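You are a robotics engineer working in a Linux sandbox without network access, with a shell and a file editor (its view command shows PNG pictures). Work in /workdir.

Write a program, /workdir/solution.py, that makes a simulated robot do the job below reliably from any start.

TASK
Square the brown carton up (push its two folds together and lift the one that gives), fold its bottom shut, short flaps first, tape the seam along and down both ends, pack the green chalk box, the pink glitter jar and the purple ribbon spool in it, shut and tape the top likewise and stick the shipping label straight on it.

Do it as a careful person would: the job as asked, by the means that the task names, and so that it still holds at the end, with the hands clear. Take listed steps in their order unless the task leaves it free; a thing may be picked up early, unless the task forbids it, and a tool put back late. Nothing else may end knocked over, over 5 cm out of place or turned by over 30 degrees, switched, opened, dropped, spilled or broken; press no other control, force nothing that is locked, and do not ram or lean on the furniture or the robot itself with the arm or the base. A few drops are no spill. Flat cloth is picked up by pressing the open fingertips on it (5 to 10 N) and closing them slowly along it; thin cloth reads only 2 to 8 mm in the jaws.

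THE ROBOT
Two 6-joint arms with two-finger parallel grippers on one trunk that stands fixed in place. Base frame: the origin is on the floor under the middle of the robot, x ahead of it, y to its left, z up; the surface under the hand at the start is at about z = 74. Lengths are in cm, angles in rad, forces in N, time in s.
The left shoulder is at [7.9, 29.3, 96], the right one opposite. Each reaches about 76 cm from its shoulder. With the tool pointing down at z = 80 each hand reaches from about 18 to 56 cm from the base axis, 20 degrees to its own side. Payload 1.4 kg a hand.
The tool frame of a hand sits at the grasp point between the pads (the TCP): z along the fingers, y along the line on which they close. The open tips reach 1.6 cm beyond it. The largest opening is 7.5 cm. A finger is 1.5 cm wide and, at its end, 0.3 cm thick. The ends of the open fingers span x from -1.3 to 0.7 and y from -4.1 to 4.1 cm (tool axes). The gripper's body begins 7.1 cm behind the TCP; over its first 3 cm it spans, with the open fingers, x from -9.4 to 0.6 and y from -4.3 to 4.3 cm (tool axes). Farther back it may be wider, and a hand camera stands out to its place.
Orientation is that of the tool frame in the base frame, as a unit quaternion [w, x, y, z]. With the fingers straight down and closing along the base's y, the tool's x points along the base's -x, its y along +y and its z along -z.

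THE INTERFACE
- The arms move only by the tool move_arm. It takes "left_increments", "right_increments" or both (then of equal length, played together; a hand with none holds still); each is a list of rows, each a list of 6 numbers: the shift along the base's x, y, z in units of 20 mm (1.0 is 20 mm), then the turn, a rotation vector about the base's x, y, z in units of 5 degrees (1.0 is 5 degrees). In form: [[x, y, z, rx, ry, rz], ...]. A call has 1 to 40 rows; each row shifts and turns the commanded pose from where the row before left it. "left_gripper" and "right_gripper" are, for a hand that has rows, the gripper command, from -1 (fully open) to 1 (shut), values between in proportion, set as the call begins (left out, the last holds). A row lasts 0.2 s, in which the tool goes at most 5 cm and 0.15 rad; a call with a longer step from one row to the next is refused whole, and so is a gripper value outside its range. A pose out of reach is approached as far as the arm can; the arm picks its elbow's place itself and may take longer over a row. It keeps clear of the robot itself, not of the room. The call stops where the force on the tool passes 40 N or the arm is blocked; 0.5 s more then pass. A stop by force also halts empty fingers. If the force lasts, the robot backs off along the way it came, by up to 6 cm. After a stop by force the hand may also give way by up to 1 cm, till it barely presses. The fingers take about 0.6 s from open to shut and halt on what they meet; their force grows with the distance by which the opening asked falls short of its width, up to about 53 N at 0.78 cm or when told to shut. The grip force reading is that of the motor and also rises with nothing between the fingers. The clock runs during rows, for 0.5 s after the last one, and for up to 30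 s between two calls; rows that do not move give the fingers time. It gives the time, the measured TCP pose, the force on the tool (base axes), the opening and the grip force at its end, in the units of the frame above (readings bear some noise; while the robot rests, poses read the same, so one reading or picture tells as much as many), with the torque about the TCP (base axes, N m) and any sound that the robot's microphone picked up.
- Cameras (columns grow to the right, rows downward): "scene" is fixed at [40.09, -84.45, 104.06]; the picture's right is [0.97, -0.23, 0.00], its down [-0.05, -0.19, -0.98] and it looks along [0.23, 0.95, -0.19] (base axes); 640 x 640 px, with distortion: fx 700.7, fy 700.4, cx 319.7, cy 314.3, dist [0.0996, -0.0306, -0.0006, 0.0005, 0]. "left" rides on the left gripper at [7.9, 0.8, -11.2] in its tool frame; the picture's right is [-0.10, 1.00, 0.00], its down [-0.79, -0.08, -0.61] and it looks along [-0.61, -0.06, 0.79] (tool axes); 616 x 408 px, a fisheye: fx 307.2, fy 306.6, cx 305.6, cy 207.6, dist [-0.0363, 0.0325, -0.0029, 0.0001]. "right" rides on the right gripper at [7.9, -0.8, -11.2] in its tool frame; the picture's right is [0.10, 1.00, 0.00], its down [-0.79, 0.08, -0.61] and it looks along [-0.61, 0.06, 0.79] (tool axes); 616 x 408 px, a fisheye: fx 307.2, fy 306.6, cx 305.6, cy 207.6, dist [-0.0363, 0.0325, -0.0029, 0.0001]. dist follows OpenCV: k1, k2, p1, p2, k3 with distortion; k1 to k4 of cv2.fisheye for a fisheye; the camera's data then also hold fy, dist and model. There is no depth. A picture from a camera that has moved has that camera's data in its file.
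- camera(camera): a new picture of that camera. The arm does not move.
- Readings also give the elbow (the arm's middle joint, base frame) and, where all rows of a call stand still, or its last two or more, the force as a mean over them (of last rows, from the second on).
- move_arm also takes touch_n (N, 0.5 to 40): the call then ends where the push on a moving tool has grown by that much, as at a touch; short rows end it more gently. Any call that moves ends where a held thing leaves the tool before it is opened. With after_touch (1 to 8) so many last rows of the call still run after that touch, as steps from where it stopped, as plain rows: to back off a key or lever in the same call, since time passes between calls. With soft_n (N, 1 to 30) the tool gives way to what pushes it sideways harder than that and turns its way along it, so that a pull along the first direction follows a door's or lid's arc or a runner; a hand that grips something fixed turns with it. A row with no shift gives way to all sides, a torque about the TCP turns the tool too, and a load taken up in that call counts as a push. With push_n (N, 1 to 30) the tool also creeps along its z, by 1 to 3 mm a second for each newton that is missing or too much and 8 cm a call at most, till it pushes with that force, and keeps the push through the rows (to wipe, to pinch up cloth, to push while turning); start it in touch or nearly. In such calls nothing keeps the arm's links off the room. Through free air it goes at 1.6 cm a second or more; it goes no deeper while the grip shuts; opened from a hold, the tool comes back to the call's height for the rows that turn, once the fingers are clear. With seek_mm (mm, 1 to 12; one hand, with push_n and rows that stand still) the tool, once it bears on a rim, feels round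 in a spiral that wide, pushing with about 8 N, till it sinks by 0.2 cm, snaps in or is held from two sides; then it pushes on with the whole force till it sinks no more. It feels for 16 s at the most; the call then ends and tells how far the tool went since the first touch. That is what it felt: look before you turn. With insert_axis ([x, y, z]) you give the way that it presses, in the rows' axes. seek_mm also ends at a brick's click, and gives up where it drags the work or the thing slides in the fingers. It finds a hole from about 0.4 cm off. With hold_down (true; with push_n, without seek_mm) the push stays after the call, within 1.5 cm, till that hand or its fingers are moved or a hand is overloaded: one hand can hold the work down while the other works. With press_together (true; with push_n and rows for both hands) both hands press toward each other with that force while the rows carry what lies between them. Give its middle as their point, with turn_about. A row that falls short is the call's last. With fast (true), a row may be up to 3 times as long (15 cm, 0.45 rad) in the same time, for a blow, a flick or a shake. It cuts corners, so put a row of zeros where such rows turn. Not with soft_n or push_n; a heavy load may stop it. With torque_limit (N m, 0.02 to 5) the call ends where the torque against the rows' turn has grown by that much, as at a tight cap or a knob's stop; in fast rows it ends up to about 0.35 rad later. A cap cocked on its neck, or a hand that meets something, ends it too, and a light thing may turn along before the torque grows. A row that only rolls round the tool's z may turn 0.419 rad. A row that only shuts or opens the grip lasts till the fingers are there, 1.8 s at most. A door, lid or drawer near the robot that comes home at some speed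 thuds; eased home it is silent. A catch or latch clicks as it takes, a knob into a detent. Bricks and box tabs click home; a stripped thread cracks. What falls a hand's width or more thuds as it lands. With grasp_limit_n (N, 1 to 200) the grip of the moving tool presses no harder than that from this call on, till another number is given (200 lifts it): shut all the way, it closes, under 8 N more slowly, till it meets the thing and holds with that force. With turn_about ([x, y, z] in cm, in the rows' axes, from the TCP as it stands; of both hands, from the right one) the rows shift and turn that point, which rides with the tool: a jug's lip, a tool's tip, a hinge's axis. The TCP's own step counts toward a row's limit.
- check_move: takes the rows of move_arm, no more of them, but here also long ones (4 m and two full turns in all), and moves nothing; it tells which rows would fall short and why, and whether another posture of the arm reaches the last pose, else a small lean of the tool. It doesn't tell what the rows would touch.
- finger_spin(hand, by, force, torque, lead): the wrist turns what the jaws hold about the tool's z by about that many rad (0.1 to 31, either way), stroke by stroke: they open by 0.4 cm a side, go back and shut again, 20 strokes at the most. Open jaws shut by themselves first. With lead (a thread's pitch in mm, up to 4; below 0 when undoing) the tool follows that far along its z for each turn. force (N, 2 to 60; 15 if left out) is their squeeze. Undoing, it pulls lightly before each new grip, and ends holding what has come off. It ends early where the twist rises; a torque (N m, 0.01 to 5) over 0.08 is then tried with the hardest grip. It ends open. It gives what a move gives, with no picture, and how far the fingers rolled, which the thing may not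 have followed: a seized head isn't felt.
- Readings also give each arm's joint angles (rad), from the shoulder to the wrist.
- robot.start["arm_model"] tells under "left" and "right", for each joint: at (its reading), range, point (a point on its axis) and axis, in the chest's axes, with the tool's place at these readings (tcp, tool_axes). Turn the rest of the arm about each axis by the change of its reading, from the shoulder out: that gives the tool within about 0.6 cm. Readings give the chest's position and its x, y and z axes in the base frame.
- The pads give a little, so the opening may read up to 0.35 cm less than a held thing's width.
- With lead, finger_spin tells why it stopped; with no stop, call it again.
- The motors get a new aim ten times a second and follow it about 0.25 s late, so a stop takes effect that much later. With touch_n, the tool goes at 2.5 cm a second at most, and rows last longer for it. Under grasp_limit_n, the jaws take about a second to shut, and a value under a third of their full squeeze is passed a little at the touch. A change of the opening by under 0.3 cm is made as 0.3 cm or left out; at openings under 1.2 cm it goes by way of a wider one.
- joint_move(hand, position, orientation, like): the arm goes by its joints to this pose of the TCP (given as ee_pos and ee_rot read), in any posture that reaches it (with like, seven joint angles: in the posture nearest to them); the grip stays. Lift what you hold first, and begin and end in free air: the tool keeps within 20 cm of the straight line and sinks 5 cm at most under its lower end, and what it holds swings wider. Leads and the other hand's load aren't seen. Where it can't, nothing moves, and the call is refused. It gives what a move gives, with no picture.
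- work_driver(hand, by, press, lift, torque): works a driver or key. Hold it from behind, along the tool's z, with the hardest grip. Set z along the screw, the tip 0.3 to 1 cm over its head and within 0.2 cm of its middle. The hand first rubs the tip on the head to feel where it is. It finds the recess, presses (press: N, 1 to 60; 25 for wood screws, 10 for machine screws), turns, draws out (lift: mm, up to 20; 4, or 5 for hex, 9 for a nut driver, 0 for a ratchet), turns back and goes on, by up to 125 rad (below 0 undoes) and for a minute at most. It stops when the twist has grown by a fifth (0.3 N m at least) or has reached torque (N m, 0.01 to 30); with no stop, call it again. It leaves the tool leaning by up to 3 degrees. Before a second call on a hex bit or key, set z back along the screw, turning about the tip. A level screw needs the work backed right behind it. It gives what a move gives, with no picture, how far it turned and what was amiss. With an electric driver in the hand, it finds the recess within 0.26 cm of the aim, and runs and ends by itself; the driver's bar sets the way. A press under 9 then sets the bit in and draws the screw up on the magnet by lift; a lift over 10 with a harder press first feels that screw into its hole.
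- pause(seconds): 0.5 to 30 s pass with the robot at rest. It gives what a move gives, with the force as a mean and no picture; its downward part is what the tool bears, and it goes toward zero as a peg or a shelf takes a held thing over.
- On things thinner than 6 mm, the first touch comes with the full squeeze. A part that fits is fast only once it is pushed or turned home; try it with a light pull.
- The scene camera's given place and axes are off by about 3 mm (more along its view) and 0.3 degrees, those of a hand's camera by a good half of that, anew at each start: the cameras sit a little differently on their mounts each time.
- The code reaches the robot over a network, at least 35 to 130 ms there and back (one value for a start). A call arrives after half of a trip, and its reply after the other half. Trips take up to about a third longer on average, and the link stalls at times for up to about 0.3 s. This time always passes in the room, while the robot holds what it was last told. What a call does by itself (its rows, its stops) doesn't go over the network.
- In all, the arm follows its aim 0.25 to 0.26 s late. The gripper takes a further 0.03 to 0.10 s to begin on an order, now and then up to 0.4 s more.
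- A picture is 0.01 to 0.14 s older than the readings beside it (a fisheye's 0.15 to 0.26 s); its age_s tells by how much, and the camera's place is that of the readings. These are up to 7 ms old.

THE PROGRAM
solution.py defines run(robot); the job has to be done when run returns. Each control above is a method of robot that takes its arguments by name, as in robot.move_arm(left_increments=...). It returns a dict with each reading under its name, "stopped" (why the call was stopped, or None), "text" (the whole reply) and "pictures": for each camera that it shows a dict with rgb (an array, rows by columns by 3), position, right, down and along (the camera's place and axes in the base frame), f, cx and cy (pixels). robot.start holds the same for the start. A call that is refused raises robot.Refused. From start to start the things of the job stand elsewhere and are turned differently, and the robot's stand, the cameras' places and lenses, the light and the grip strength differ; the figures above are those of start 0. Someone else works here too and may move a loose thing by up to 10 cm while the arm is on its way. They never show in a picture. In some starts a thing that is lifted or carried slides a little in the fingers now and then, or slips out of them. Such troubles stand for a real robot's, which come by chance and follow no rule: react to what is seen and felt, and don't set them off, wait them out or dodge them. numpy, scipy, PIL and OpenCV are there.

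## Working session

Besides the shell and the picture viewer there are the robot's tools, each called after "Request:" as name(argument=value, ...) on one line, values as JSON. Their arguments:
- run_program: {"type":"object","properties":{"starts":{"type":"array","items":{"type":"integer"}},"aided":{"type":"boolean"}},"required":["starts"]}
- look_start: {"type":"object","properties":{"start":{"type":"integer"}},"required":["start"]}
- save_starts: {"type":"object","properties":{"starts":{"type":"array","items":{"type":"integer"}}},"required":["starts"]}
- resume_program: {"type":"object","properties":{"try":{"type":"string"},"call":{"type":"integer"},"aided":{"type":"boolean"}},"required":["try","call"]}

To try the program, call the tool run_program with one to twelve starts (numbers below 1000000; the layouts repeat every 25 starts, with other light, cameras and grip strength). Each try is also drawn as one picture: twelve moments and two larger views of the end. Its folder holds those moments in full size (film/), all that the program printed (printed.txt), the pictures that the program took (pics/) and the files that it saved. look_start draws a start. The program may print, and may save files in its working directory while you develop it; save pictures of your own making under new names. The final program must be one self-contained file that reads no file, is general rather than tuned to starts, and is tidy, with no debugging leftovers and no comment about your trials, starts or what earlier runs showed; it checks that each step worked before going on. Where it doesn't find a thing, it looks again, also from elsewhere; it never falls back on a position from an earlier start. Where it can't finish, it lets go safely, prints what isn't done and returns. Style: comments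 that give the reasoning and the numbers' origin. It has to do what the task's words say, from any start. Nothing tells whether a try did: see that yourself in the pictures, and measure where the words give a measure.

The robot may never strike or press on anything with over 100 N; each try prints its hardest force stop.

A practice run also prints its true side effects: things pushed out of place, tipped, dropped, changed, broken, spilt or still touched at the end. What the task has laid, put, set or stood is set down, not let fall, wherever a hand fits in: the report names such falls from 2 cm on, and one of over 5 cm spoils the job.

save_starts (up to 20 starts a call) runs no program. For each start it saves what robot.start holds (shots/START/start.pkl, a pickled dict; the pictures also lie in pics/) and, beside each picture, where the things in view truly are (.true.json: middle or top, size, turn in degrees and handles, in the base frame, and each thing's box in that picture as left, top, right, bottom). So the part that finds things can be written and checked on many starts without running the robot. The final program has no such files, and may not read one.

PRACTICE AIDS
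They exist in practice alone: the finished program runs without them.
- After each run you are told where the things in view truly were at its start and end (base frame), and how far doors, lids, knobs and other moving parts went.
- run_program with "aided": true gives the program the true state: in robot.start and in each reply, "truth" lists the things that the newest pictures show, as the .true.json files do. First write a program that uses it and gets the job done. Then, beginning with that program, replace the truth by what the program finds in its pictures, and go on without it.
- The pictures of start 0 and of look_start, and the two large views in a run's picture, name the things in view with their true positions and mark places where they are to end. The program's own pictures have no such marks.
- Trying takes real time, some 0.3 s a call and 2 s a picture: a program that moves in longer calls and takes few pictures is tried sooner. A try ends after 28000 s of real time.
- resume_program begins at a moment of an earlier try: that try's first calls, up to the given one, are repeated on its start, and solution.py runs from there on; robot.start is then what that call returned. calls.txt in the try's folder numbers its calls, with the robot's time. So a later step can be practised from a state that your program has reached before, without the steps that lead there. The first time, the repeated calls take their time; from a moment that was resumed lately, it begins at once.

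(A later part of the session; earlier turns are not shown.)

```bash
cd /workdir; cat src/00_head.py src/10_arm.py src/15_room.py
```

```text
"""Square, tape, pack, seal and label a shipping carton with two soft arms."""
from copy import copy
from itertools import islice, product

import cv2
import numpy as np
from scipy.ndimage import gaussian_filter, map_coordinates, maximum_filter, minimum_filter, uniform_filter
from scipy.optimize import least_squares, minimize
from scipy.signal import fftconvolve
from scipy.spatial.distance import cdist
from scipy.spatial.transform import Rotation

TABLE = 74.0  # height of the work top, cm
SIDES = {"left": 1, "right": -1}  # the sign of y on each arm's side
OTHER = {"left": "right", "right": "left"}


class Trouble(Exception):
    """A step did not work."""


class Halted(Trouble):
    """The robot ended a move early: it met something, or lost what it held."""


# ---------------------------------------------------------------- geometry

def vec(*values):
    return np.array(values, float)


X, Y, Z = np.eye(3)
NO_PUSH = np.zeros(3)
DOWN = np.diag([-1.0, 1.0, -1.0])  # fingers down, closing along the base's y


def unit(v):
    v = np.asarray(v, float)
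    return v / np.linalg.norm(v)


def exp(v):
    """Rotation matrix of a rotation vector (rad)."""
    return cv2.Rodrigues(np.asarray(v, float).copy())[0]


def log(R):
    return Rotation.from_matrix(R).as_rotvec()


def rot(axis, degrees):
    return exp(unit(axis) * np.radians(degrees))


def sind(degrees):
    return np.sin(np.radians(degrees))


def cosd(degrees):
    return np.cos(np.radians(degrees))


def heading(v):
    return np.degrees(np.arctan2(v[1], v[0]))


def wrap(degrees, period=360.0):
    return (degrees + period / 2) % period - period / 2


def axes(z, x=None, y=None):
    """Tool orientation with the fingers along z, and x (or y) as near as can be to the one given."""
    z = unit(z)
    if x is not None:
        x = unit(x - z * (x @ z))
        return np.column_stack([x, np.cross(z, x), z])
    y = unit(y - z * (y @ z))
    return np.column_stack([np.cross(y, z), y, z])


class Pose:
    """A frame: origin p and axes R (columns). a @ b chains frames; a(points) maps points."""

    def __init__(self, p=(0, 0, 0), R=np.eye(3)):
        self.p, self.R = np.array(p, float), np.array(R, float)

    def __matmul__(self, other):
        return Pose(self(other.p), self.R @ other.R)

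    def __call__(self, points):
        return np.asarray(points, float) @ self.R.T + self.p

    def __add__(self, shift):
        return Pose(self.p + shift, self.R)

    def inv(self):
        return Pose(-self.R.T @ self.p, self.R.T)

    def turned(self, R, about):
        return Pose(about + R @ (self.p - about), R @ self.R)

    def toward(self, other, t):
        return Pose(self.p + t * (other.p - self.p), exp(t * log(other.R @ self.R.T)) @ self.R)


TIP = vec(-0.1, 0, 1.6)  # middle of the shut fingertips in the tool frame


def tip_at(point, R, tip=TIP):
    """The tool pose that has its fingertips (or another point of it) at point."""
    return Pose(point - R @ tip, R)


def aslant(bearing, lean):
    """Tool axes with the fingers down and the camera's side toward bearing; the hand leans that
    way by lean degrees."""
    out = rot(Z, bearing) @ X
    return axes(-out * sind(lean) - Z * cosd(lean), x=out)


def flat(x, y, yaw, z=TABLE):
    return Pose((x, y, z), rot(Z, yaw))


def numbers_of(pose):
    """x, y and heading of a level frame."""
    return vec(*pose.p[:2], heading(pose.R[:, 0]))


def alike(a, b, cm, degrees):
    return np.linalg.norm(a.p - b.p) < cm and np.degrees(np.linalg.norm(log(a.R @ b.R.T))) < degrees


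# ---------------------------------------------------------------- the arms
# Link lengths and joint ranges are those of robot.start["arm_model"], reduced to
# the six joints that move: turret, shoulder, elbow, wrist pitch, wrist swing, roll.

UPPER, FORE, FORE_BEND = 26.4, np.hypot(24.5, 6.0), np.arctan2(6.0, 24.5)
WRIST, HAND, HAND_SIDE = 7.4, 16.63, 4.4
LOW = vec(-2.583, -1.536, 0.035, -1.536, 0.035, -2.059)
HIGH = vec(3.019, 2.059, 3.054, 1.536, 3.107, 2.059)
AHEAD = np.array([[0, 0, 1.0], [0, 1, 0], [-1, 0, 0]])  # the tool with a straight wrist
# The servos act as springs (N m/rad: force reading against lag) with dry friction
# (N m: lag at rest times stiffness). Both are fed forward.
STIFFNESS = vec(80, 80, 80, 10, 10, 10)
FRICTION = vec(0.33, 1.05, 0.8, 0.105, 0.095, 0.07)
# Beyond the encoders the links bend (rad per N m) and have a little play (rad).
BENDING = np.radians([0.1, 0.11, 0.06, 0.45, 0.45, 0.45])
PLAY = np.radians([0.16, 0.04, 0.04, 0.03, 0.07, 0.0])
CAMERA = vec(7.9, 0, -11.2)  # about where a hand's camera sits in the tool frame


def inverse(side, pose):
    """Joint angles for a tool pose, and how far (rad) they are from any limit (< 0: no reach)."""
    g, R = SIDES[side], pose.R
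    w = pose.p - HAND * R[:, 2] - HAND_SIDE * R[:, 0] - (6, 30 * g, 96)
    turret = np.arctan2(w[1], w[0])
    c, s = np.cos(turret), np.sin(turret)
    M = np.array([[c, s, 0], [-s, c, 0], [0, 0, 1]]) @ R @ AHEAD.T
    swing, roll = np.arcsin(np.clip(M[1, 0], -1, 1)), np.arctan2(-M[1, 2], M[1, 1])
    pitch = (np.arctan2(-M[2, 0], M[0, 0]) + np.pi / 2) % (2 * np.pi) - np.pi / 2
    r, h = np.hypot(w[0], w[1]) - 2 - WRIST * np.cos(pitch), w[2] + WRIST * np.sin(pitch)
    span = np.hypot(r, h)
    bend = np.arccos(np.clip((span ** 2 - UPPER ** 2 - FORE ** 2) / (2 * UPPER * FORE), -1, 1))
    shoulder = np.arctan2(r, h) - np.arctan2(FORE * np.sin(bend), UPPER + FORE * np.cos(bend))
    elbow = bend + FORE_BEND
    q = vec(-g * turret, shoulder, elbow, pitch + np.pi / 2 - shoulder - elbow,
            np.pi / 2 + g * swing, -g * roll)
    return q, min((q - LOW).min(), (HIGH - q).min(), (UPPER + FORE - span) / 10)


def chain(side, q):
    """The tool pose, and a point on each joint's axis and its direction."""
    g = SIDES[side]
    out, across = vec(np.cos(q[0]), -g * np.sin(q[0]), 0), vec(g * np.sin(q[0]), np.cos(q[0]), 0)
    base = vec(6, 30 * g, 96)
    shoulder = base + 2 * out
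    elbow = shoulder + UPPER * (np.sin(q[1]) * out + np.cos(q[1]) * Z)
    lean = q[1] + q[2] - FORE_BEND
    wrist = elbow + FORE * (np.sin(lean) * out + np.cos(lean) * Z)
    lean = q[1] + q[2] + q[3]
    ahead = np.sin(lean) * out + np.cos(lean) * Z
    up = np.cross(ahead, across)
    hub = wrist + WRIST * ahead
    z = np.sin(q[4]) * ahead - g * np.cos(q[4]) * across
    y0 = np.cross(up, z)
    x, y = -np.cos(q[5]) * up - g * np.sin(q[5]) * y0, np.cos(q[5]) * y0 - g * np.sin(q[5]) * up
    pose = Pose(hub + HAND * z + HAND_SIDE * x, np.column_stack([x, y, z]))
    return (pose, np.array([base, shoulder, elbow, wrist, hub, hub]),
            np.array([-g * Z, across, across, across, g * up, -g * z]))


def forward(side, q):
    return chain(side, q)[0]


def torques(side, q, force, point):
    """Joint torques (N m) of a force (N, base axes) at a point of the tool (tool frame)."""
    pose, points, directions = chain(side, q)
    return (np.cross(pose(point) - points, force) * directions).sum(1) / 100


def own_weight(side, q):
    """Joint torques of the arm's own weight; rough masses, as they only scale BENDING."""
    pose, points, directions = chain(side, q)
    places = [points[1:3].mean(0), points[2:4].mean(0), points[3:5].mean(0), points[4],
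              points[4] + 7 * pose.R[:, 2]]
    total = np.zeros(6)
    for carried_by, mass, place in zip((2, 3, 4, 4, 6), (1.4, 1.0, 0.45, 0.35, 0.75), places):
        moment = (np.cross(place - points, -9.81 * mass * Z) * directions).sum(1) / 100
        total[:carried_by] += moment[:carried_by]
    return total


class Arm:
    """One arm: what it is told, where it is meant to be, and how its readings err."""

    def __init__(self, side):
        self.side = side
        self.error = np.zeros(15)  # joint zeros (rad), hand mount (cm, rad), arm's foot (cm)
        self.told = None  # the robot's commanded pose
        self.aim = None  # where the tool is truly meant to be
        self.read = None  # joint readings at the last reply
        self.way = np.zeros(6)  # way in which each joint last went, -1 to 1
        self.trim = np.zeros(6)  # what settling has added to the joint commands
        self.weight, self.weight_at = 0.0, np.zeros(3)  # N, and its place in the tool frame
        self.holds = None  # the name of what the hand carries, and the grip on it
        self.held = np.zeros((0, 4))  # balls (tool frame) round that
        self.push, self.push_at = np.zeros(3), TIP  # force that the tool is to exert

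    def load(self, q, push):
        return (torques(self.side, q, -self.weight * Z, self.weight_at)
                - torques(self.side, q, push, self.push_at))

    def flex(self, q, push):
        return BENDING * (own_weight(self.side, q) + self.load(q, push)) - PLAY * self.way

    def true_pose(self, q, flex, error=None):
        e = self.error if error is None else error
        return forward(self.side, q + e[:6] + flex) @ Pose(e[6:9], exp(e[9:12])) + e[12:]

    def where(self):
        return self.true_pose(self.read, self.flex(self.read, self.push))

    def joints(self, pose, push=None):
        """The readings at which the tool is truly at pose, and their margin to the limits."""
        e = self.error
        q, margin = inverse(self.side, (pose + -e[12:]) @ Pose(e[6:9], exp(e[9:12])).inv())
        reach = margin if q[2] < FORE_BEND + 0.6 else 1.0
        q = q - e[:6] - self.flex(q, self.push if push is None else push)
        return q, min(reach, (q - LOW).min(), (HIGH - q).min())

    def command(self, q, push):
        """Joint commands that hold the readings q against friction and load."""
        return q + self.trim + (FRICTION * self.way - self.load(q, push)) / STIFFNESS


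class Rig:
    """Moves both arms in true coordinates."""

    def __init__(self, robot):
        self.robot = robot
        self.arms = {side: Arm(side) for side in SIDES}
        self.things = {}  # name -> where each thing was last seen or put
        self.room = {}  # name -> the block that it takes up
        self.greys = {}  # camera -> the table's colour in its last picture
        self.scene_error = Pose()  # where the fixed camera is, from where it is said to be
        self.sounds = ""  # all that the microphone has picked up
        self.take(robot.start)
        for side, arm in self.arms.items():
            arm.told, arm.aim = self.reading(side), arm.where()

    def reading(self, side):
        w, x, y, z = self.reply[side + "_ee_rot"]
        return Pose(self.reply[side + "_ee_pos"], Rotation.from_quat([x, y, z, w]).as_matrix())

    def take(self, reply):
        self.reply = reply
        self.sounds += " ".join(str(text) for name, text in reply.items() if "hear" in name)
        for side, arm in self.arms.items():
            arm.read = inverse(side, self.reading(side))[0]

    def where(self, side):
        return self.arms[side].where()

    def aim(self, side):
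        return self.arms[side].aim

    def gap(self, side):
        return self.reply[side + "_finger_gap"]

    def margin(self, side, pose):
        return self.arms[side].joints(pose)[1]

    def play(self, paths, gaps=None, pushes=None, rest=0, **options):
        """Runs paths (side -> a pose for each row). gaps: jaw openings, cm. pushes: forces that
        the tools are to exert by the last row."""
        count = max(len(path) for path in paths.values())
        told = {}
        for side, path in paths.items():
            arm = self.arms[side]
            first, last = arm.push, np.asarray((pushes or {}).get(side, arm.push), float)
            before, told[side] = arm.joints(arm.aim)[0], []
            for k in range(count + rest):
                push = first + (last - first) * min(1, (k + 1) / count)
                q = arm.joints(path[min(k, len(path) - 1)], push)[0]
                arm.way = np.clip(arm.way + (q - before) / 0.002, -1, 1)
                before = q
                told[side].append(forward(side, np.clip(arm.command(q, push), LOW + 0.015, HIGH - 0.015)))
            arm.aim, arm.push = path[-1], last
        self.send(told, gaps, **options)

    def send(self, told, gaps=None, **options):
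        rows = {side: [] for side in told}
        for poses in zip(*told.values()):
            steps = {}
            for side, pose in zip(told, poses):
                arm = self.arms[side]
                steps[side] = np.r_[pose.p - arm.told.p, log(pose.R @ arm.told.R.T)]
                arm.told = pose
            # A row may go 5 cm and 0.15 rad at most; longer ones are split.
            parts = max(int(max(np.linalg.norm(s[:3]) / 4.9, np.linalg.norm(s[3:]) / 0.148)) + 1
                        for s in steps.values())
            for side, step in steps.items():
                rows[side] += [(np.r_[step[:3] / 2, np.degrees(step[3:]) / 5] / parts).tolist()] * parts
        for first in range(0, len(rows[side]), 40):
            call = dict(options)
            for side in told:
                call[side + "_increments"] = rows[side][first:first + 40]
                if gaps and gaps.get(side) is not None:
                    call[side + "_gripper"] = float(np.clip(1 - 2 * gaps[side] / 7.5, -1, 1))
            self.take(self.robot.move_arm(**call))
            why = self.reply["stopped"] or " ".join(
                str(text) for name, text in self.reply.items() if "out of reach" in name)
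            if why:
                # The robot has moved its commanded pose back to the tool.
                for side in told:
                    arm = self.arms[side]
                    arm.told, arm.trim, arm.way = self.reading(side), np.zeros(6), np.zeros(6)
                    arm.aim = arm.where()
                raise Halted(why)

    def line(self, side, *poses, speed=2.0, spin=0.1, start=None):
        """Straight path through poses, at speed cm and spin rad a row."""
        path, a = [], start or self.aim(side)
        for b in poses:
            n = int(np.ceil(max(np.linalg.norm(b.p - a.p) / speed, np.linalg.norm(log(b.R @ a.R.T)) / spin, 1)))
            path += [a.toward(b, k / n) for k in range(1, n + 1)]
            a = b
        return path

    def swing(self, side, pose, speed=3.5, spin=0.13, start=None):
        """Path on which the joints turn evenly: it never leaves their ranges."""
        a, b = inverse(side, start or self.aim(side))[0], inverse(side, pose)[0]
        fine = [forward(side, a + (b - a) * t) for t in np.linspace(0, 1, 9)]
        n = 8 * max(max(np.linalg.norm(v.p - u.p) / speed, np.linalg.norm(log(v.R @ u.R.T)) / spin)
                    for u, v in zip(fine, fine[1:]))
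        n = max(1, int(np.ceil(n)))
        return [forward(side, a + (b - a) * k / n) for k in range(1, n)] + [pose]

    def go(self, side, *poses, speed=2.0, spin=0.1, gap=None, push=None, **options):
        self.play({side: self.line(side, *poses, speed=speed, spin=spin)}, {side: gap},
                         None if push is None else {side: push}, **options)

    def shift(self, side, by, **options):
        self.go(side, self.aim(side) + np.asarray(by, float), **options)

    def grip(self, side, gap, **options):
        self.play({side: [self.aim(side)]}, {side: gap}, rest=2, **options)

    def lag(self, side, point=TIP):
        """How far a point of the tool is from where it is meant to be."""
        return self.where(side)(point) - self.aim(side)(point)

    def settle(self, *sides, within=0.12, point=TIP, tries=3):
        """In free air: trims the joint commands till the tools are where they are meant to be."""
        for _ in range(tries):
            told = {}
            for side in sides:
                if np.linalg.norm(self.lag(side, point)) > within:
                    arm = self.arms[side]
                    q = arm.joints(arm.aim)[0]
                    miss = q - arm.read
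                    way = np.where(np.abs(miss) > 0.0015, np.sign(miss), arm.way)
                    # A joint that must go on is told to go farther; one that must turn back
                    # has its friction fed the other way, and keeps half of what it overshot.
                    arm.trim += np.where(np.abs(miss) > 0.0015, np.where(way * arm.way > 0, 1.0, 0.3), 0) * miss
                    arm.way = way
                    told[side] = [forward(side, np.clip(arm.command(q, arm.push), LOW + 0.015, HIGH - 0.015))] * 2
            if not told:
                break
            self.send(told)

    def look(self, name):
        """A picture, with a hand camera's place made good by the arm's calibration."""
        picture = self.robot.camera(camera=name)["pictures"][name]
        view = View(picture, self.arms.get(name), self.reading(name) if name in SIDES else None)
        if name not in SIDES:
            view.pose = view.pose @ self.scene_error
        for side, arm in self.arms.items():
            hand = placed(self.where(side), hand_balls(self.gap(side)))
            links, count = arm_balls(side, arm.read, np.zeros((0, 4))), len(FINGER_BALLS)
            view.hide([hand[:count], hand[count:2 * count], hand[2 * count:2 * count + 9], placed(self.where(side), arm.held)])
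            if side != name:
                view.hide([hand[2 * count:], links[:4], links[3:10], links[9:]])
        view.balance(self.greys.get(name))
        self.greys[name] = view.grey
        return view


# ---------------------------------------------------------------- keeping clear
# Arms are clouds of balls (x, y, z, radius), measured on pictures of one hand taken by the
# other; everything else is a block: a pose and half sizes.

PALM_BALLS = np.array([(x, y, -7.4, 1.9) for x in (-0.8, -4.3, -7.8) for y in (-2.9, 0, 2.9)]
                      + [(-4.4, 0, z, 3.1) for z in (-10.5, -13.5, -16.5)]
                      + [(-7.5, 0, -10, 2.0), (1, 0, -12.5, 1), (3.5, 0, -12.5, 1), (6, 0, -12.5, 1), (8.7, 0, -12.2, 2.0)])
FINGER_BALLS = np.array([(0.2, 0.1, 1.1, 0.5), (-0.8, 0.1, 1.1, 0.5), (-0.1, 0.3, -0.3, 0.85), (-1.5, 0.3, -0.3, 0.85),
                         (-0.4, 0.7, -2.2, 1.2), (-2.6, 0.7, -2.2, 1.2), (-0.6, 1.2, -5, 1.5), (-3, 1.2, -4.7, 1.5),
                         (-5.6, 1.2, -5.3, 1.5), (-8.1, 1.2, -6, 1.5)])
# The slab that carries both arms, with the margin that the robot keeps from it, their turrets and the table.
FIXED = {"stand": (Pose((2, 0, 86.5)), vec(12.7, 42, 3.5)), "table": (Pose((60, 0, TABLE - 20)), vec(40, 99, 20)),
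         **{side + " turret": (Pose((7, 30 * g, 95)), vec(7, 7, 7)) for side, g in SIDES.items()}}


def hand_balls(gap):
    finger = FINGER_BALLS + (0, gap / 2, 0, 0)
    return np.vstack([finger, finger * (1, -1, 1, 1), PALM_BALLS])


def placed(pose, balls):
    return np.column_stack([pose(balls[:, :3]), balls[:, 3]])


def arm_balls(side, q, hand):
    """The hand's balls (tool frame), placed, then 4 of the wrist, 6 of the forearm and 4 of the upper
    arm. These are fitted to where check_move says that the arms would meet."""
    pose, (_, shoulder, elbow, wrist, hub, _), directions = chain(side, q)
    motor, end = hub + 6 * SIDES[side] * directions[4], wrist + 2 * unit(np.cross(wrist - elbow, directions[2]))
    links = np.vstack([motor, np.linspace(hub, wrist, 3), np.linspace(end, elbow, 7)[1:], np.linspace(elbow, shoulder, 6)[1:-1]])
    return np.vstack([placed(pose, hand), np.column_stack([links, [3.7, 3.8, 4.4, 5.2] + [3.8] * 10])])


def to_block(balls, pose, half):
    beyond = np.abs((balls[:, :3] - pose.p) @ pose.R) - half
    return (np.linalg.norm(np.maximum(beyond, 0), axis=1) + np.minimum(beyond.max(1), 0) - balls[:, 3]).min()


def to_balls(a, b):
    return (cdist(a[:, :3], b[:, :3]) - a[:, 3:] - b[:, 3]).min()


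def from_trunk(balls):
    return min(to_block(balls, *block) for name, block in FIXED.items() if name != "table")


def clearances(rig, side, gap=None, ignore=()):
    """A function of the joint angles: the distances from that arm to the other and to each block."""
    def balls(side, gap):
        return np.vstack([hand_balls(max(rig.gap(side), gap or 0)), rig.arms[side].held])

    other = OTHER[side]
    hand, there = balls(side, gap), arm_balls(other, inverse(other, rig.aim(other))[0], balls(other, 0))
    blocks = [block for name, block in {**FIXED, **rig.room}.items() if name not in ignore]
    if "other arm" in ignore:
        there = there[-1:]

    def distances(q):
        here = arm_balls(side, q, hand)
        # The wrist stays well ahead of the turret's axis and of the robot: else the posture flips.
        wrist = here[len(hand) + 1:len(hand) + 4, :2] - (6, 30 * SIDES[side])
        ahead = min((wrist @ (np.cos(q[0]), -SIDES[side] * np.sin(q[0]))).min() - 9, wrist[0, 0])
        arms = min(to_balls(here, there), to_balls(here[:len(hand)], here[-4:])) - 1
        return np.array([ahead, arms] + [to_block(here[:-4], *block) for block in blocks])

    return distances


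def route(distances, first, last, raised, berth):
    """Joint angles to pass on a free way: straight, else over the top by way of the raised
    postures (one list for each end), else where two random trees meet."""
    # An end that is nearer to something than berth sets its own bound.
    least = np.minimum(berth, np.minimum(distances(first), distances(last)) - 0.2)

    def free(a, b):
        parts = np.linspace(0, 1, int(np.abs(b - a).max() / 0.05) + 2)[1:]
        return all((distances(a + (b - a) * t) >= least).all() for t in np.r_[parts[::-4], parts])

    trees = [[[end]] + [[end, q] for q in ups if free(end, q)] for end, ups in zip((first, last), raised)]
    ways = sorted((a + b[::-1] for a in trees[0] for b in trees[1]), key=lambda way: np.abs(np.diff(way, axis=0)).sum())
    for way in ways:
        if all(free(a, b) for a, b in zip(way, way[1:])):
            return way[1:]
    random = np.random.default_rng(0)
    for k in range(2000):
        mine, others = trees[k % 2], trees[1 - k % 2]
        branch = mine[random.integers(len(mine))]
        q = branch[-1] + random.normal(0, (0.15, 0.2, 0.2, 0.25, 0.25, 0.25)) + 0.15 * (others[0][0] - branch[-1])
        q = np.clip(q, LOW + 0.12, HIGH - 0.12)
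        if q[2] < FORE_BEND + 0.3 or not free(branch[-1], q):
            continue
        mine.append(branch + [q])
        near = min(others, key=lambda b: np.abs(b[-1] - q).max())
        if free(q, near[-1]):
            way = (mine[-1] + near[::-1])[::1 if k % 2 == 0 else -1]
            kept, i = [], 0
            while i < len(way) - 1:
                i = next(j for j in range(len(way) - 1, i, -1) if j == i + 1 or free(way[i], way[j]))
                kept.append(way[i])
            return kept
    raise Trouble("found no free way for an arm")


def eased(rig, side, pose):
    """pose, leaning toward the shoulder as far as the wrist needs: high up it cannot point down."""
    across = np.cross(pose.p - (6, 30 * SIDES[side], 0), Z)
    leans = (pose.turned(rot(across, angle), pose.p) for angle in range(0, 60, 2))
    return next((lean for lean in leans if rig.margin(side, lean) > 0.08), pose)


def ease(rig, side, poses, gap=7.5, ignore=()):
    """How comfortably an arm takes all these poses: the least of its distance from things (cm)
    and its joints' margin (tenths of a rad)."""
    least = 10 * min(rig.margin(side, pose) for pose in poses)
    if least > 0:
        distances = clearances(rig, side, gap, ignore)
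        least = min(least, *(distances(inverse(side, pose)[0]).min() for pose in poses))
    return least


def rise(rig, side, by, **options):
    rig.go(side, *[eased(rig, side, rig.aim(side) + h * Z) for h in np.linspace(0, by, int(by / 3) + 2)[1:]], **options)


def travel(rig, side, pose, gap=None, rest=0, speed=3.2):
    """Takes one hand to pose through free air."""
    def raised(pose):
        q = inverse(side, pose)[0]
        ups = [inverse(side, pose + rise * Z) for rise in (4, 8, 14, 20)]
        return [up for up, margin in ups if margin > 0.1] + [q - (0, tilt, 0, 0, 0, 0) for tilt in (0.25, 0.5)]

    here = rig.aim(side)
    rig.arms[side].trim = np.zeros(6)  # it held for the last posture only
    # 2 cm covers the lag of the soft arms. If the robot finds that too near to itself, a wider way is taken.
    for berth in (2.0, 4.0, 6.0):
        path = [here]
        for q in route(clearances(rig, side, gap), inverse(side, here)[0], inverse(side, pose)[0], (raised(here), raised(pose)), berth):
            path += rig.swing(side, forward(side, q), speed=speed, start=path[-1])
        try:
            return rig.play({side: path[1:]}, {side: gap}, rest=rest)
        except Halted as why:
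            if "would meet" not in str(why) or berth > 5:
                raise
            reached = np.argmin([np.abs(inverse(side, step)[0] - rig.arms[side].read).max() for step in path])
            rig.play({side: path[:max(1, reached)][::-1]})


def back_off(rig):
    """Ends all pushing and lifts the hands out of touch; what they carry stays held."""
    for arm in rig.arms.values():
        arm.aim, arm.push, arm.trim = arm.where(), NO_PUSH, np.zeros(6)
    rig.play({side: [rig.aim(side)] * 2 for side in SIDES})
    for side, arm in rig.arms.items():
        for k in range(7):
            if clearances(rig, side)(arm.read)[2:].min() > 1.5:
                break
            if k == 0 and not arm.holds:
                rig.grip(side, rig.gap(side) + 3, grasp_limit_n=200)
                step = arm.aim + -3 * arm.aim.R[:, 2]
            else:
                step = eased(rig, side, arm.aim + 3 * Z)
            if rig.margin(side, step) > 0.03:
                rig.go(side, step, speed=1)
```

```bash
cd /workdir; cat src/28_look.py src/35_carton.py src/38_square.py
```

```text
# ---------------------------------------------------------------- looking for things

PARK = {side: Pose((27, 52 * g, 99), rot(Y, -20) @ DOWN) for side, g in SIDES.items()}
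GAZE = unit((-0.34, 0, 0.94))  # a line of sight (tool axes) that passes clear over the fingers


def vantages(rig, side, target, distances, tilts, through=()):
    """Joint angles, line of sight and tool pose of the ways in which a hand's camera can look at
    target from those distances and angles to the vertical, unhindered but by the blocks in through."""
    blocks = [block for name, block in rig.room.items() if name not in through]
    clear, found = clearances(rig, side), []
    for distance, tilt, bearing in product(distances, tilts, range(0, 360, 30)):
        ray = rot(Z, bearing) @ vec(sind(tilt), 0, -cosd(tilt))
        sight = np.array([(*target - back * ray, 1.0) for back in np.arange(3, distance, 1.5)])
        if all(to_block(sight, *block) > 0 for block in blocks):
            for roll in range(0, 360, 30):
                pose = tip_at(target - distance * ray, rot(ray, roll) @ axes(ray, x=X) @ axes(GAZE, x=X).T, CAMERA)
                q, margin = inverse(side, pose)
                if margin > 0.17 and clear(q).min() > 2:
                    found.append((q, ray, pose))
    return found


def look_from(rig, side, pose):
    travel(rig, side, pose, rest=2)
    return rig.look(side)


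def outlooks(rig, side, target, distances=(24, 32, 42), tilts=(10, 30, 50), through=()):
    """Pictures of target, one after the other, each from the handiest place not yet tried."""
    options = vantages(rig, side, target, distances, tilts, through)
    while options:
        _, ray, pose = min(options, key=lambda option: np.abs(option[0] - rig.arms[side].read).sum())
        options = [option for option in options if option[1] @ ray < cosd(25)]
        yield look_from(rig, side, pose)


def block_at(name, pose):
    return pose @ BLOCKS[name][0], BLOCKS[name][1]


def put(rig, name, pose):
    if name not in SHAPES:
        pose = Pose(pose.p)  # round things have no heading
    rig.things[name], rig.room[name] = pose, block_at(name, pose)


def recognise(rig, views, name, area=EVERYWHERE):
    """Notes a thing's place if the views show it. A true fit agrees in 60 to 80 % of the pixels
    or of the rim (print and glare take the rest), a chance one in under 35 %."""
    pose, quality = search(views, name, area, [block for other, block in rig.room.items() if other != name])
    note("  sees", name, pose and numbers_of(pose), quality, len(views))  # DEV
    if quality > 0.4:
        if name in ("flat carton", "chalk box") and name in rig.things and pose.R[:, 0] @ rig.things[name].R[:, 0] < 0:
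            pose = pose @ Pose(R=rot(Z, 180))  # their outlines look the same from both ends
        put(rig, name, pose)
    return quality > 0.4


def find(rig, name, side):
    """Looks for a thing round its last place, then all over the table."""
    if name in rig.things:
        middle, views = rig.things[name](CLUES[name][1] if name in CLUES else 2 * Z), []
        for view in islice(outlooks(rig, side, middle, through=[name]), 4):
            views.append(view)
            if len(views) > 1 and recognise(rig, views, name, (middle[:2] - 16, middle[:2] + 16)):
                return rig.things[name]
    views = []
    for side, g in SIDES.items():
        park(rig, OTHER[side])
        for x, y in product((40, 60), (5, 30, 55)):
            views += islice(outlooks(rig, side, vec(x, g * y - 15, TABLE + 3), through=["unseen"]), 1)
    if not recognise(rig, views, name):
        raise Trouble(f"the {name} is not to be found")
    return rig.things[name]


def park(rig, side):
    if not alike(rig.aim(side), PARK[side], 3, 10):
        travel(rig, side, PARK[side])


def close_in(rig, side, name, choose, gap, hover=6.0):
    """Takes the open hand over a thing and looks once more, as someone may have moved it
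    meanwhile. choose(thing's pose) gives the grip in its frame. Returns its pose and the grip."""
    for _ in range(4):
        before = rig.things[name]
        grip = choose(before)
        travel(rig, side, eased(rig, side, before @ grip + hover * Z), gap=gap, rest=2)
        view = rig.look(side)
        if name in SHAPES:
            now, quality = refine([view], name, [before])
        else:
            now, quality = search([view], name, (before.p[:2] - 5, before.p[:2] + 5))
        note("  hover", name, now and numbers_of(before.inv() @ now), quality)  # DEV
        if quality > 0.35 and alike(now, before, 1.5, 8):
            put(rig, name, now)
            return now, grip
        if alike(find(rig, name, side), before, 0.7, 4):
            travel(rig, side, eased(rig, side, before @ grip + hover * Z), gap=gap)
            return rig.things[name], grip
    raise Trouble(f"the {name} does not stay in its place")


# ---------------------------------------------------------------- the squared carton
# Its place is a frame on the table under its middle: x along the seams and toward the left
# arm, y toward the robot. Its working end faces up, or, while it lies, the robot.

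HALF = vec(10.35, 7.33, 5.28)  # half of the shut carton's outer size
FLAP = 7.0
CREASE = 5.1  # from the middle to the long flaps' creases; the short ones' are 0.4 nearer
OPEN_HALF = CREASE + FLAP


class Carton:
    def __init__(self, place):
        self.place, self.lying, self.shear = place, True, 0.0
        self.flaps = np.zeros(4)  # at the working end: left, right, near, far; 0 is open, 90 shut
        self.taped, self.sealed = False, False  # whether that end is taped, and whether the other is
        self.was = None  # the carton as it was before a move that has not been checked yet

    def expect(self, **state):
        """Notes what the move that now begins should make of it."""
        self.was = copy(self)
        vars(self).update(state)

    def middle(self):
        return self.place + Z * (HALF[1] * cosd(self.shear) if self.lying else HALF[2] if self.sealed else OPEN_HALF)

    def lid(self):
        """The frame level with the creases of the upper long flaps."""
        return self.middle() + CREASE * Z

    def top(self):
        """The frame on the upper face of the shut flaps."""
        return self.middle() + HALF[2] * Z

    def parts(self):
        body = self.middle() @ Pose(R=rot(X, -90 * self.lying))
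        along, across, sheets = 10.3 * X, 7.3 * vec(sind(self.shear), cosd(self.shear), 0), []
        for out, side, crease, angle in zip((along, -along, across, -across), (across, across, along, along),
                                            (4.7, 4.7, CREASE, CREASE), self.flaps):
            sheets.append([out + g * side + z * Z for g in (1, -1) for z in (CREASE, -CREASE)])
            for end, angle in ((1, angle), (-1, 90 * self.sealed)):
                flap = FLAP * (end * Z * cosd(angle) - unit(out) * sind(angle))
                sheets.append([out + g * (side - 0.65 * unit(side)) + end * crease * Z + t * flap for g in (1, -1) for t in (0, 1)])
        return [(body(sheet), "card") for sheet in sheets]

    def block(self):
        corners = self.place.inv()(np.vstack([sheet for sheet, _ in self.parts()]))
        return self.place @ Pose((corners.max(0) + corners.min(0)) / 2), np.ptp(corners, axis=0) / 2

    def fitted(self, views):
        """A copy with place, shear and flaps corrected to the outline in the views, and how well it fits."""
        def model(x, y, yaw, shear):
            seen.place, seen.shear = flat(x, y, yaw), shear
            return seen.parts()

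        def with_flap(k, angle):
            seen.flaps[k] = angle
            # A flap that is seen against card only keeps the angle it is meant to have.
            return sum(patch.evidence(seen.parts()) for patch in patches) - 3 * abs(angle - self.flaps[k])

        seen, patches = copy(self), patches_of(views, self.middle().p, 25)
        seen.flaps, seen.was = self.flaps.copy(), None
        numbers, _ = fit(patches, model, [(*numbers_of(self.place), self.shear)], vec(3, 3, 10, 8))
        if not self.lying:
            numbers[2] = 100 + wrap(numbers[2] - 100, 180)  # standing, it looks the same from both sides
        model(*numbers)
        for k in range(0 if self.taped else 4):
            seen.flaps[k] = max(range(-20, 101, 5), key=lambda angle: with_flap(k, angle))
        numbers, quality = fit(patches, model, [numbers], vec(0.7, 0.7, 3, 3))
        model(*numbers)
        return seen, quality


def see_carton(rig, carton):
    """Measures the carton from the fixed camera and from each free hand; returns the pictures.
    Its last move may have failed, so it is also tried as it was before."""
    rig.room["carton"] = carton.block()
    hands = [outlooks(rig, side, carton.middle().p, (37, 45), (35, 55), ["carton"]) for side in SIDES if not rig.arms[side].holds]
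    views = []
    for _ in range(3):
        views = [view for hand in hands for view in islice(hand, 1)] + [rig.look("scene")] + views[:len(hands)]
        seen, quality = max((guess.fitted(views) for guess in (carton, carton.was) if guess), key=lambda found: found[1])
        compare(rig, seen, quality, views)  # DEV
        if quality > 0.72:
            vars(carton).update(vars(seen))
            rig.room["carton"] = carton.block()
            return views
    raise Trouble("the carton does not look as it should")


def confirm(rig, carton):
    """With the hands about to touch it: makes sure that nobody has moved the carton meanwhile."""
    seen, patches = copy(carton), patches_of([rig.look("scene")], carton.middle().p, 25)

    def model(x, y, yaw):
        seen.place = flat(x, y, yaw)
        return seen.parts()

    if patches:
        numbers, quality = fit(patches, model, [numbers_of(carton.place)], vec(3, 3, 10))
        note("  confirm", numbers - numbers_of(carton.place), quality, agreement(patches, carton.parts()))  # DEV
        if quality > agreement(patches, carton.parts()) + 0.12:
            raise Trouble("the carton has been moved")


# ---------------------------------------------------------------- squaring

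def measure_flat(rig):
    """The flat carton's place, to a millimetre or two, from its outline in both hands' pictures."""
    carton = rig.things["flat carton"]
    views = [view for side in SIDES for view in islice(outlooks(rig, side, carton.p, (32, 40, 48), through=["flat carton"]), 1)]
    if not recognise(rig, views + [rig.look("scene")], "flat carton"):
        find(rig, "flat carton", "right")
    carton = rig.things["flat carton"]
    matches = [(view, match) for view in views if (match := match_flat(view, carton))]
    if matches:
        def misses(numbers):
            return np.concatenate([((view.project(flat(*numbers)(points)) - pixels) * normals).sum(1) for view, (points, pixels, normals) in matches])

        put(rig, "flat carton", flat(*least_squares(misses, numbers_of(carton)).x))
    showflat(rig, len(matches))  # DEV
    return rig.things["flat carton"]


def confirm_flat(rig):
    carton = rig.things["flat carton"]
    if not alike(refine([rig.look("scene")], "flat carton", [carton])[0], carton, 2.5, 8):
        raise Trouble("the flat carton has been moved")


def sliding_way(now, goal):
    """The flat carton is first shifted, then turned on the spot."""
    shifted = Pose(goal.p, now.R)
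    return [a.toward(b, t) for a, b in ((now, shifted), (shifted, goal)) for t in (0.25, 0.5, 0.75, 1)]


def drag_flat(rig, goal):
    """Presses fingertips on the flat carton, where they grip better than the table does, and slides
    it toward goal. One hand shifts it; it takes two, far apart, to turn it, by 40 degrees at a time."""
    now = rig.things["flat carton"]
    if np.linalg.norm(goal.p - now.p) > 4:
        goal, spots = Pose(goal.p, now.R), [{"right": vec(x, y, 0.6)} for x, y in ((0, 0), (7, 0), (-7, 0), (0, 6), (0, -6))]
    else:
        goal = Pose(goal.p, rot(Z, np.clip(heading(now.R.T @ goal.R[:, 0]), -40, 40)) @ now.R)
        spots = [{side: vec(g * x, g * y, 0.6) for side, g in SIDES.items()}
                 for x, y in product((-14, -8, 8, 14), (-9, 0, 9)) if (now.R @ (x, y, 0))[1] > 7]
    way = [now.toward(goal, t) for t in np.linspace(0, 1, 5)]

    def best_grip(side, spot):
        grips = [(min(1.2, ease(rig, side, [pose @ grip for pose in way[::2]], 0, ("flat carton", "table"))) - abs(lean) / 100, grip)
                 for lean in (0, 15, 30, 45) for grip in (tip_at(spot, aslant(bearing, lean)) for bearing in range(0, 360, 30))]
        return max(grips, key=lambda option: option[0])

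    def merit(grips):
        lever = np.linalg.norm(grips["right"][1](TIP)[:2])
        return min(score for score, _ in grips.values()) + lever * (0.06 if len(grips) > 1 else -0.02)

    for side in SIDES:
        park(rig, side)
    grips = max(({side: best_grip(side, spot) for side, spot in option.items()} for option in spots), key=merit)
    grips = {side: grip for side, (_, grip) in grips.items()}

    def move(poses, up=0.0, speed=1.0, **options):
        paths = {side: rig.line(side, *[pose @ grip + up * Z for pose in poses], speed=speed, spin=0.06) for side, grip in grips.items()}
        count = max(map(len, paths.values()))
        rig.play({side: [path[k * len(path) // count] for k in range(count)] for side, path in paths.items()}, **options)

    for side, grip in grips.items():
        travel(rig, side, eased(rig, side, now @ grip + 4 * Z), gap=0)
    confirm_flat(rig)
    move([now], speed=0.7)
    move([now] * 3, pushes=dict.fromkeys(grips, -4.5 * Z))
    put(rig, "flat carton", goal)
    move(way[1:], rest=2)
    move([goal] * 2, pushes=dict.fromkeys(grips, NO_PUSH))
    move([goal], 4)


FOLD = 17.35  # from the flat carton's middle to the middle of a fingertip that touches a fold


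def fold_tool(side, x, z):
    """Fingertips at a fold, in the flat carton's frame: the hand slants away from the carton, one
    finger above the other, so that the raised fold lodges between their tips."""
    g = SIDES[side]
    return tip_at(vec(x, 0, z), rot(Z, 10 * g) @ axes(vec(-g, 0, -1), x=Y))


def rising_fold(angle, x=-FOLD, z=0.0):
    """The right hand where the raised fold is when the short walls (14 cm) stand at that angle."""
    return fold_tool("right", x + 14 * (1 - cosd(angle)), z + 14 * sind(angle))


def square_up(rig):
    """The left hand backs the low fold; the right pushes the other toward it and lifts it. Returns
    the carton as it should then lie."""
    flat_carton = rig.things["flat carton"]
    u = flat_carton.R[:, 0]

    def both(x, z, **options):
        rig.play({side: rig.line(side, flat_carton @ fold_tool(side, x[side], z[side]), speed=0.4) for side in SIDES}, **options)

    def tips():
        return {side: flat_carton.inv()(rig.where(side)(TIP)) for side in SIDES}

    def arc(first, last, force, sink, backed=True):
        angles = np.linspace(first, last, int(abs(last - first) / 4) + 2)[1:]
        path = [flat_carton @ rising_fold(a, x["right"] + (a > 90), floor["right"] - sink) for a in angles]
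        rig.play({"right": path, "left": [rig.aim("left")]}, pushes={"right": force, "left": backed * (-(force @ u) * u - 2 * Z)})
        st(rig, f"arc {last}"); angles_(rig)  # DEV

    x = {side: g * (FOLD + 0.9) for side, g in SIDES.items()}
    for side, gap in (("left", 0), ("right", 0.7)):
        travel(rig, side, flat_carton @ fold_tool(side, x[side], 5), gap=gap)
    both(x, dict.fromkeys(SIDES, 2.0))
    rig.settle(*SIDES)
    confirm_flat(rig)
    # The table gives the tips' true height. They stay pressed on it, lest they ride up onto the
    # card, while the right one slides the carton against the left.
    down = dict.fromkeys(SIDES, -0.8)
    both(x, down, pushes={"left": -2 * Z})
    floor = {side: tip[2] for side, tip in tips().items()}
    st(rig, "table"); note(tips())  # DEV
    x["right"] = tips()["left"][0] - 2 * FOLD + 0.6
    both(x, down)
    st(rig, "touch"); note(tips())  # DEV
    touching = tips()
    if any(tip[2] > floor[side] + 0.3 for side, tip in touching.items()):
        raise Trouble("a fingertip rides on the carton")
    # The folds give from about 12 N on, and need 10 N till the walls stand at 40 degrees.
    both(x, down, pushes={"left": -16 * u - 3 * Z, "right": 15 * u - Z}, rest=4)
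    st(rig, "push"); note(tips())  # DEV
    x = {side: tip[0] for side, tip in touching.items()}
    for first, last, force in ((0, 10, 16), (10, 22, 15), (22, 40, 10), (40, 60, 4), (60, 90, 2)):
        arc(first, last, force * unit(u * (20 + 14 * cosd(last)) - Z * 14 * sind(last)), 0.5 + min(1, last / 60))
        if np.linalg.norm(rig.lag("right")) > 4.5:
            raise Trouble("the carton did not open")
    # Creases spring back by two fifths, so the walls are bent on to 135 degrees and held there.
    # For that the right fingers straddle the fold and press down, and the left hand makes way.
    rig.go("right", flat_carton @ rising_fold(90, x["right"] + 1, floor["right"] + 0.3), gap=3.5, speed=0.5, rest=1)
    arc(90, 91, u - 8 * Z, 0.9)
    arc(91, 102, u - 10 * Z, 0.9)
    rig.go("left", rig.aim("left") + (4 * u + Z), push=NO_PUSH)
    rig.go("left", rig.aim("left") + (4 * u + 9 * Z))
    arc(102, 124, -7 * Z, 0.9, backed=False)
    rig.robot.pause(seconds=30)
    arc(124, 85, NO_PUSH, 0.9, backed=False)
    rig.shift("right", 4 * Z - 4 * u)
    del rig.room["flat carton"]
    return Carton(flat_carton @ Pose((x["left"] - 10.6, 0, 0)))
```

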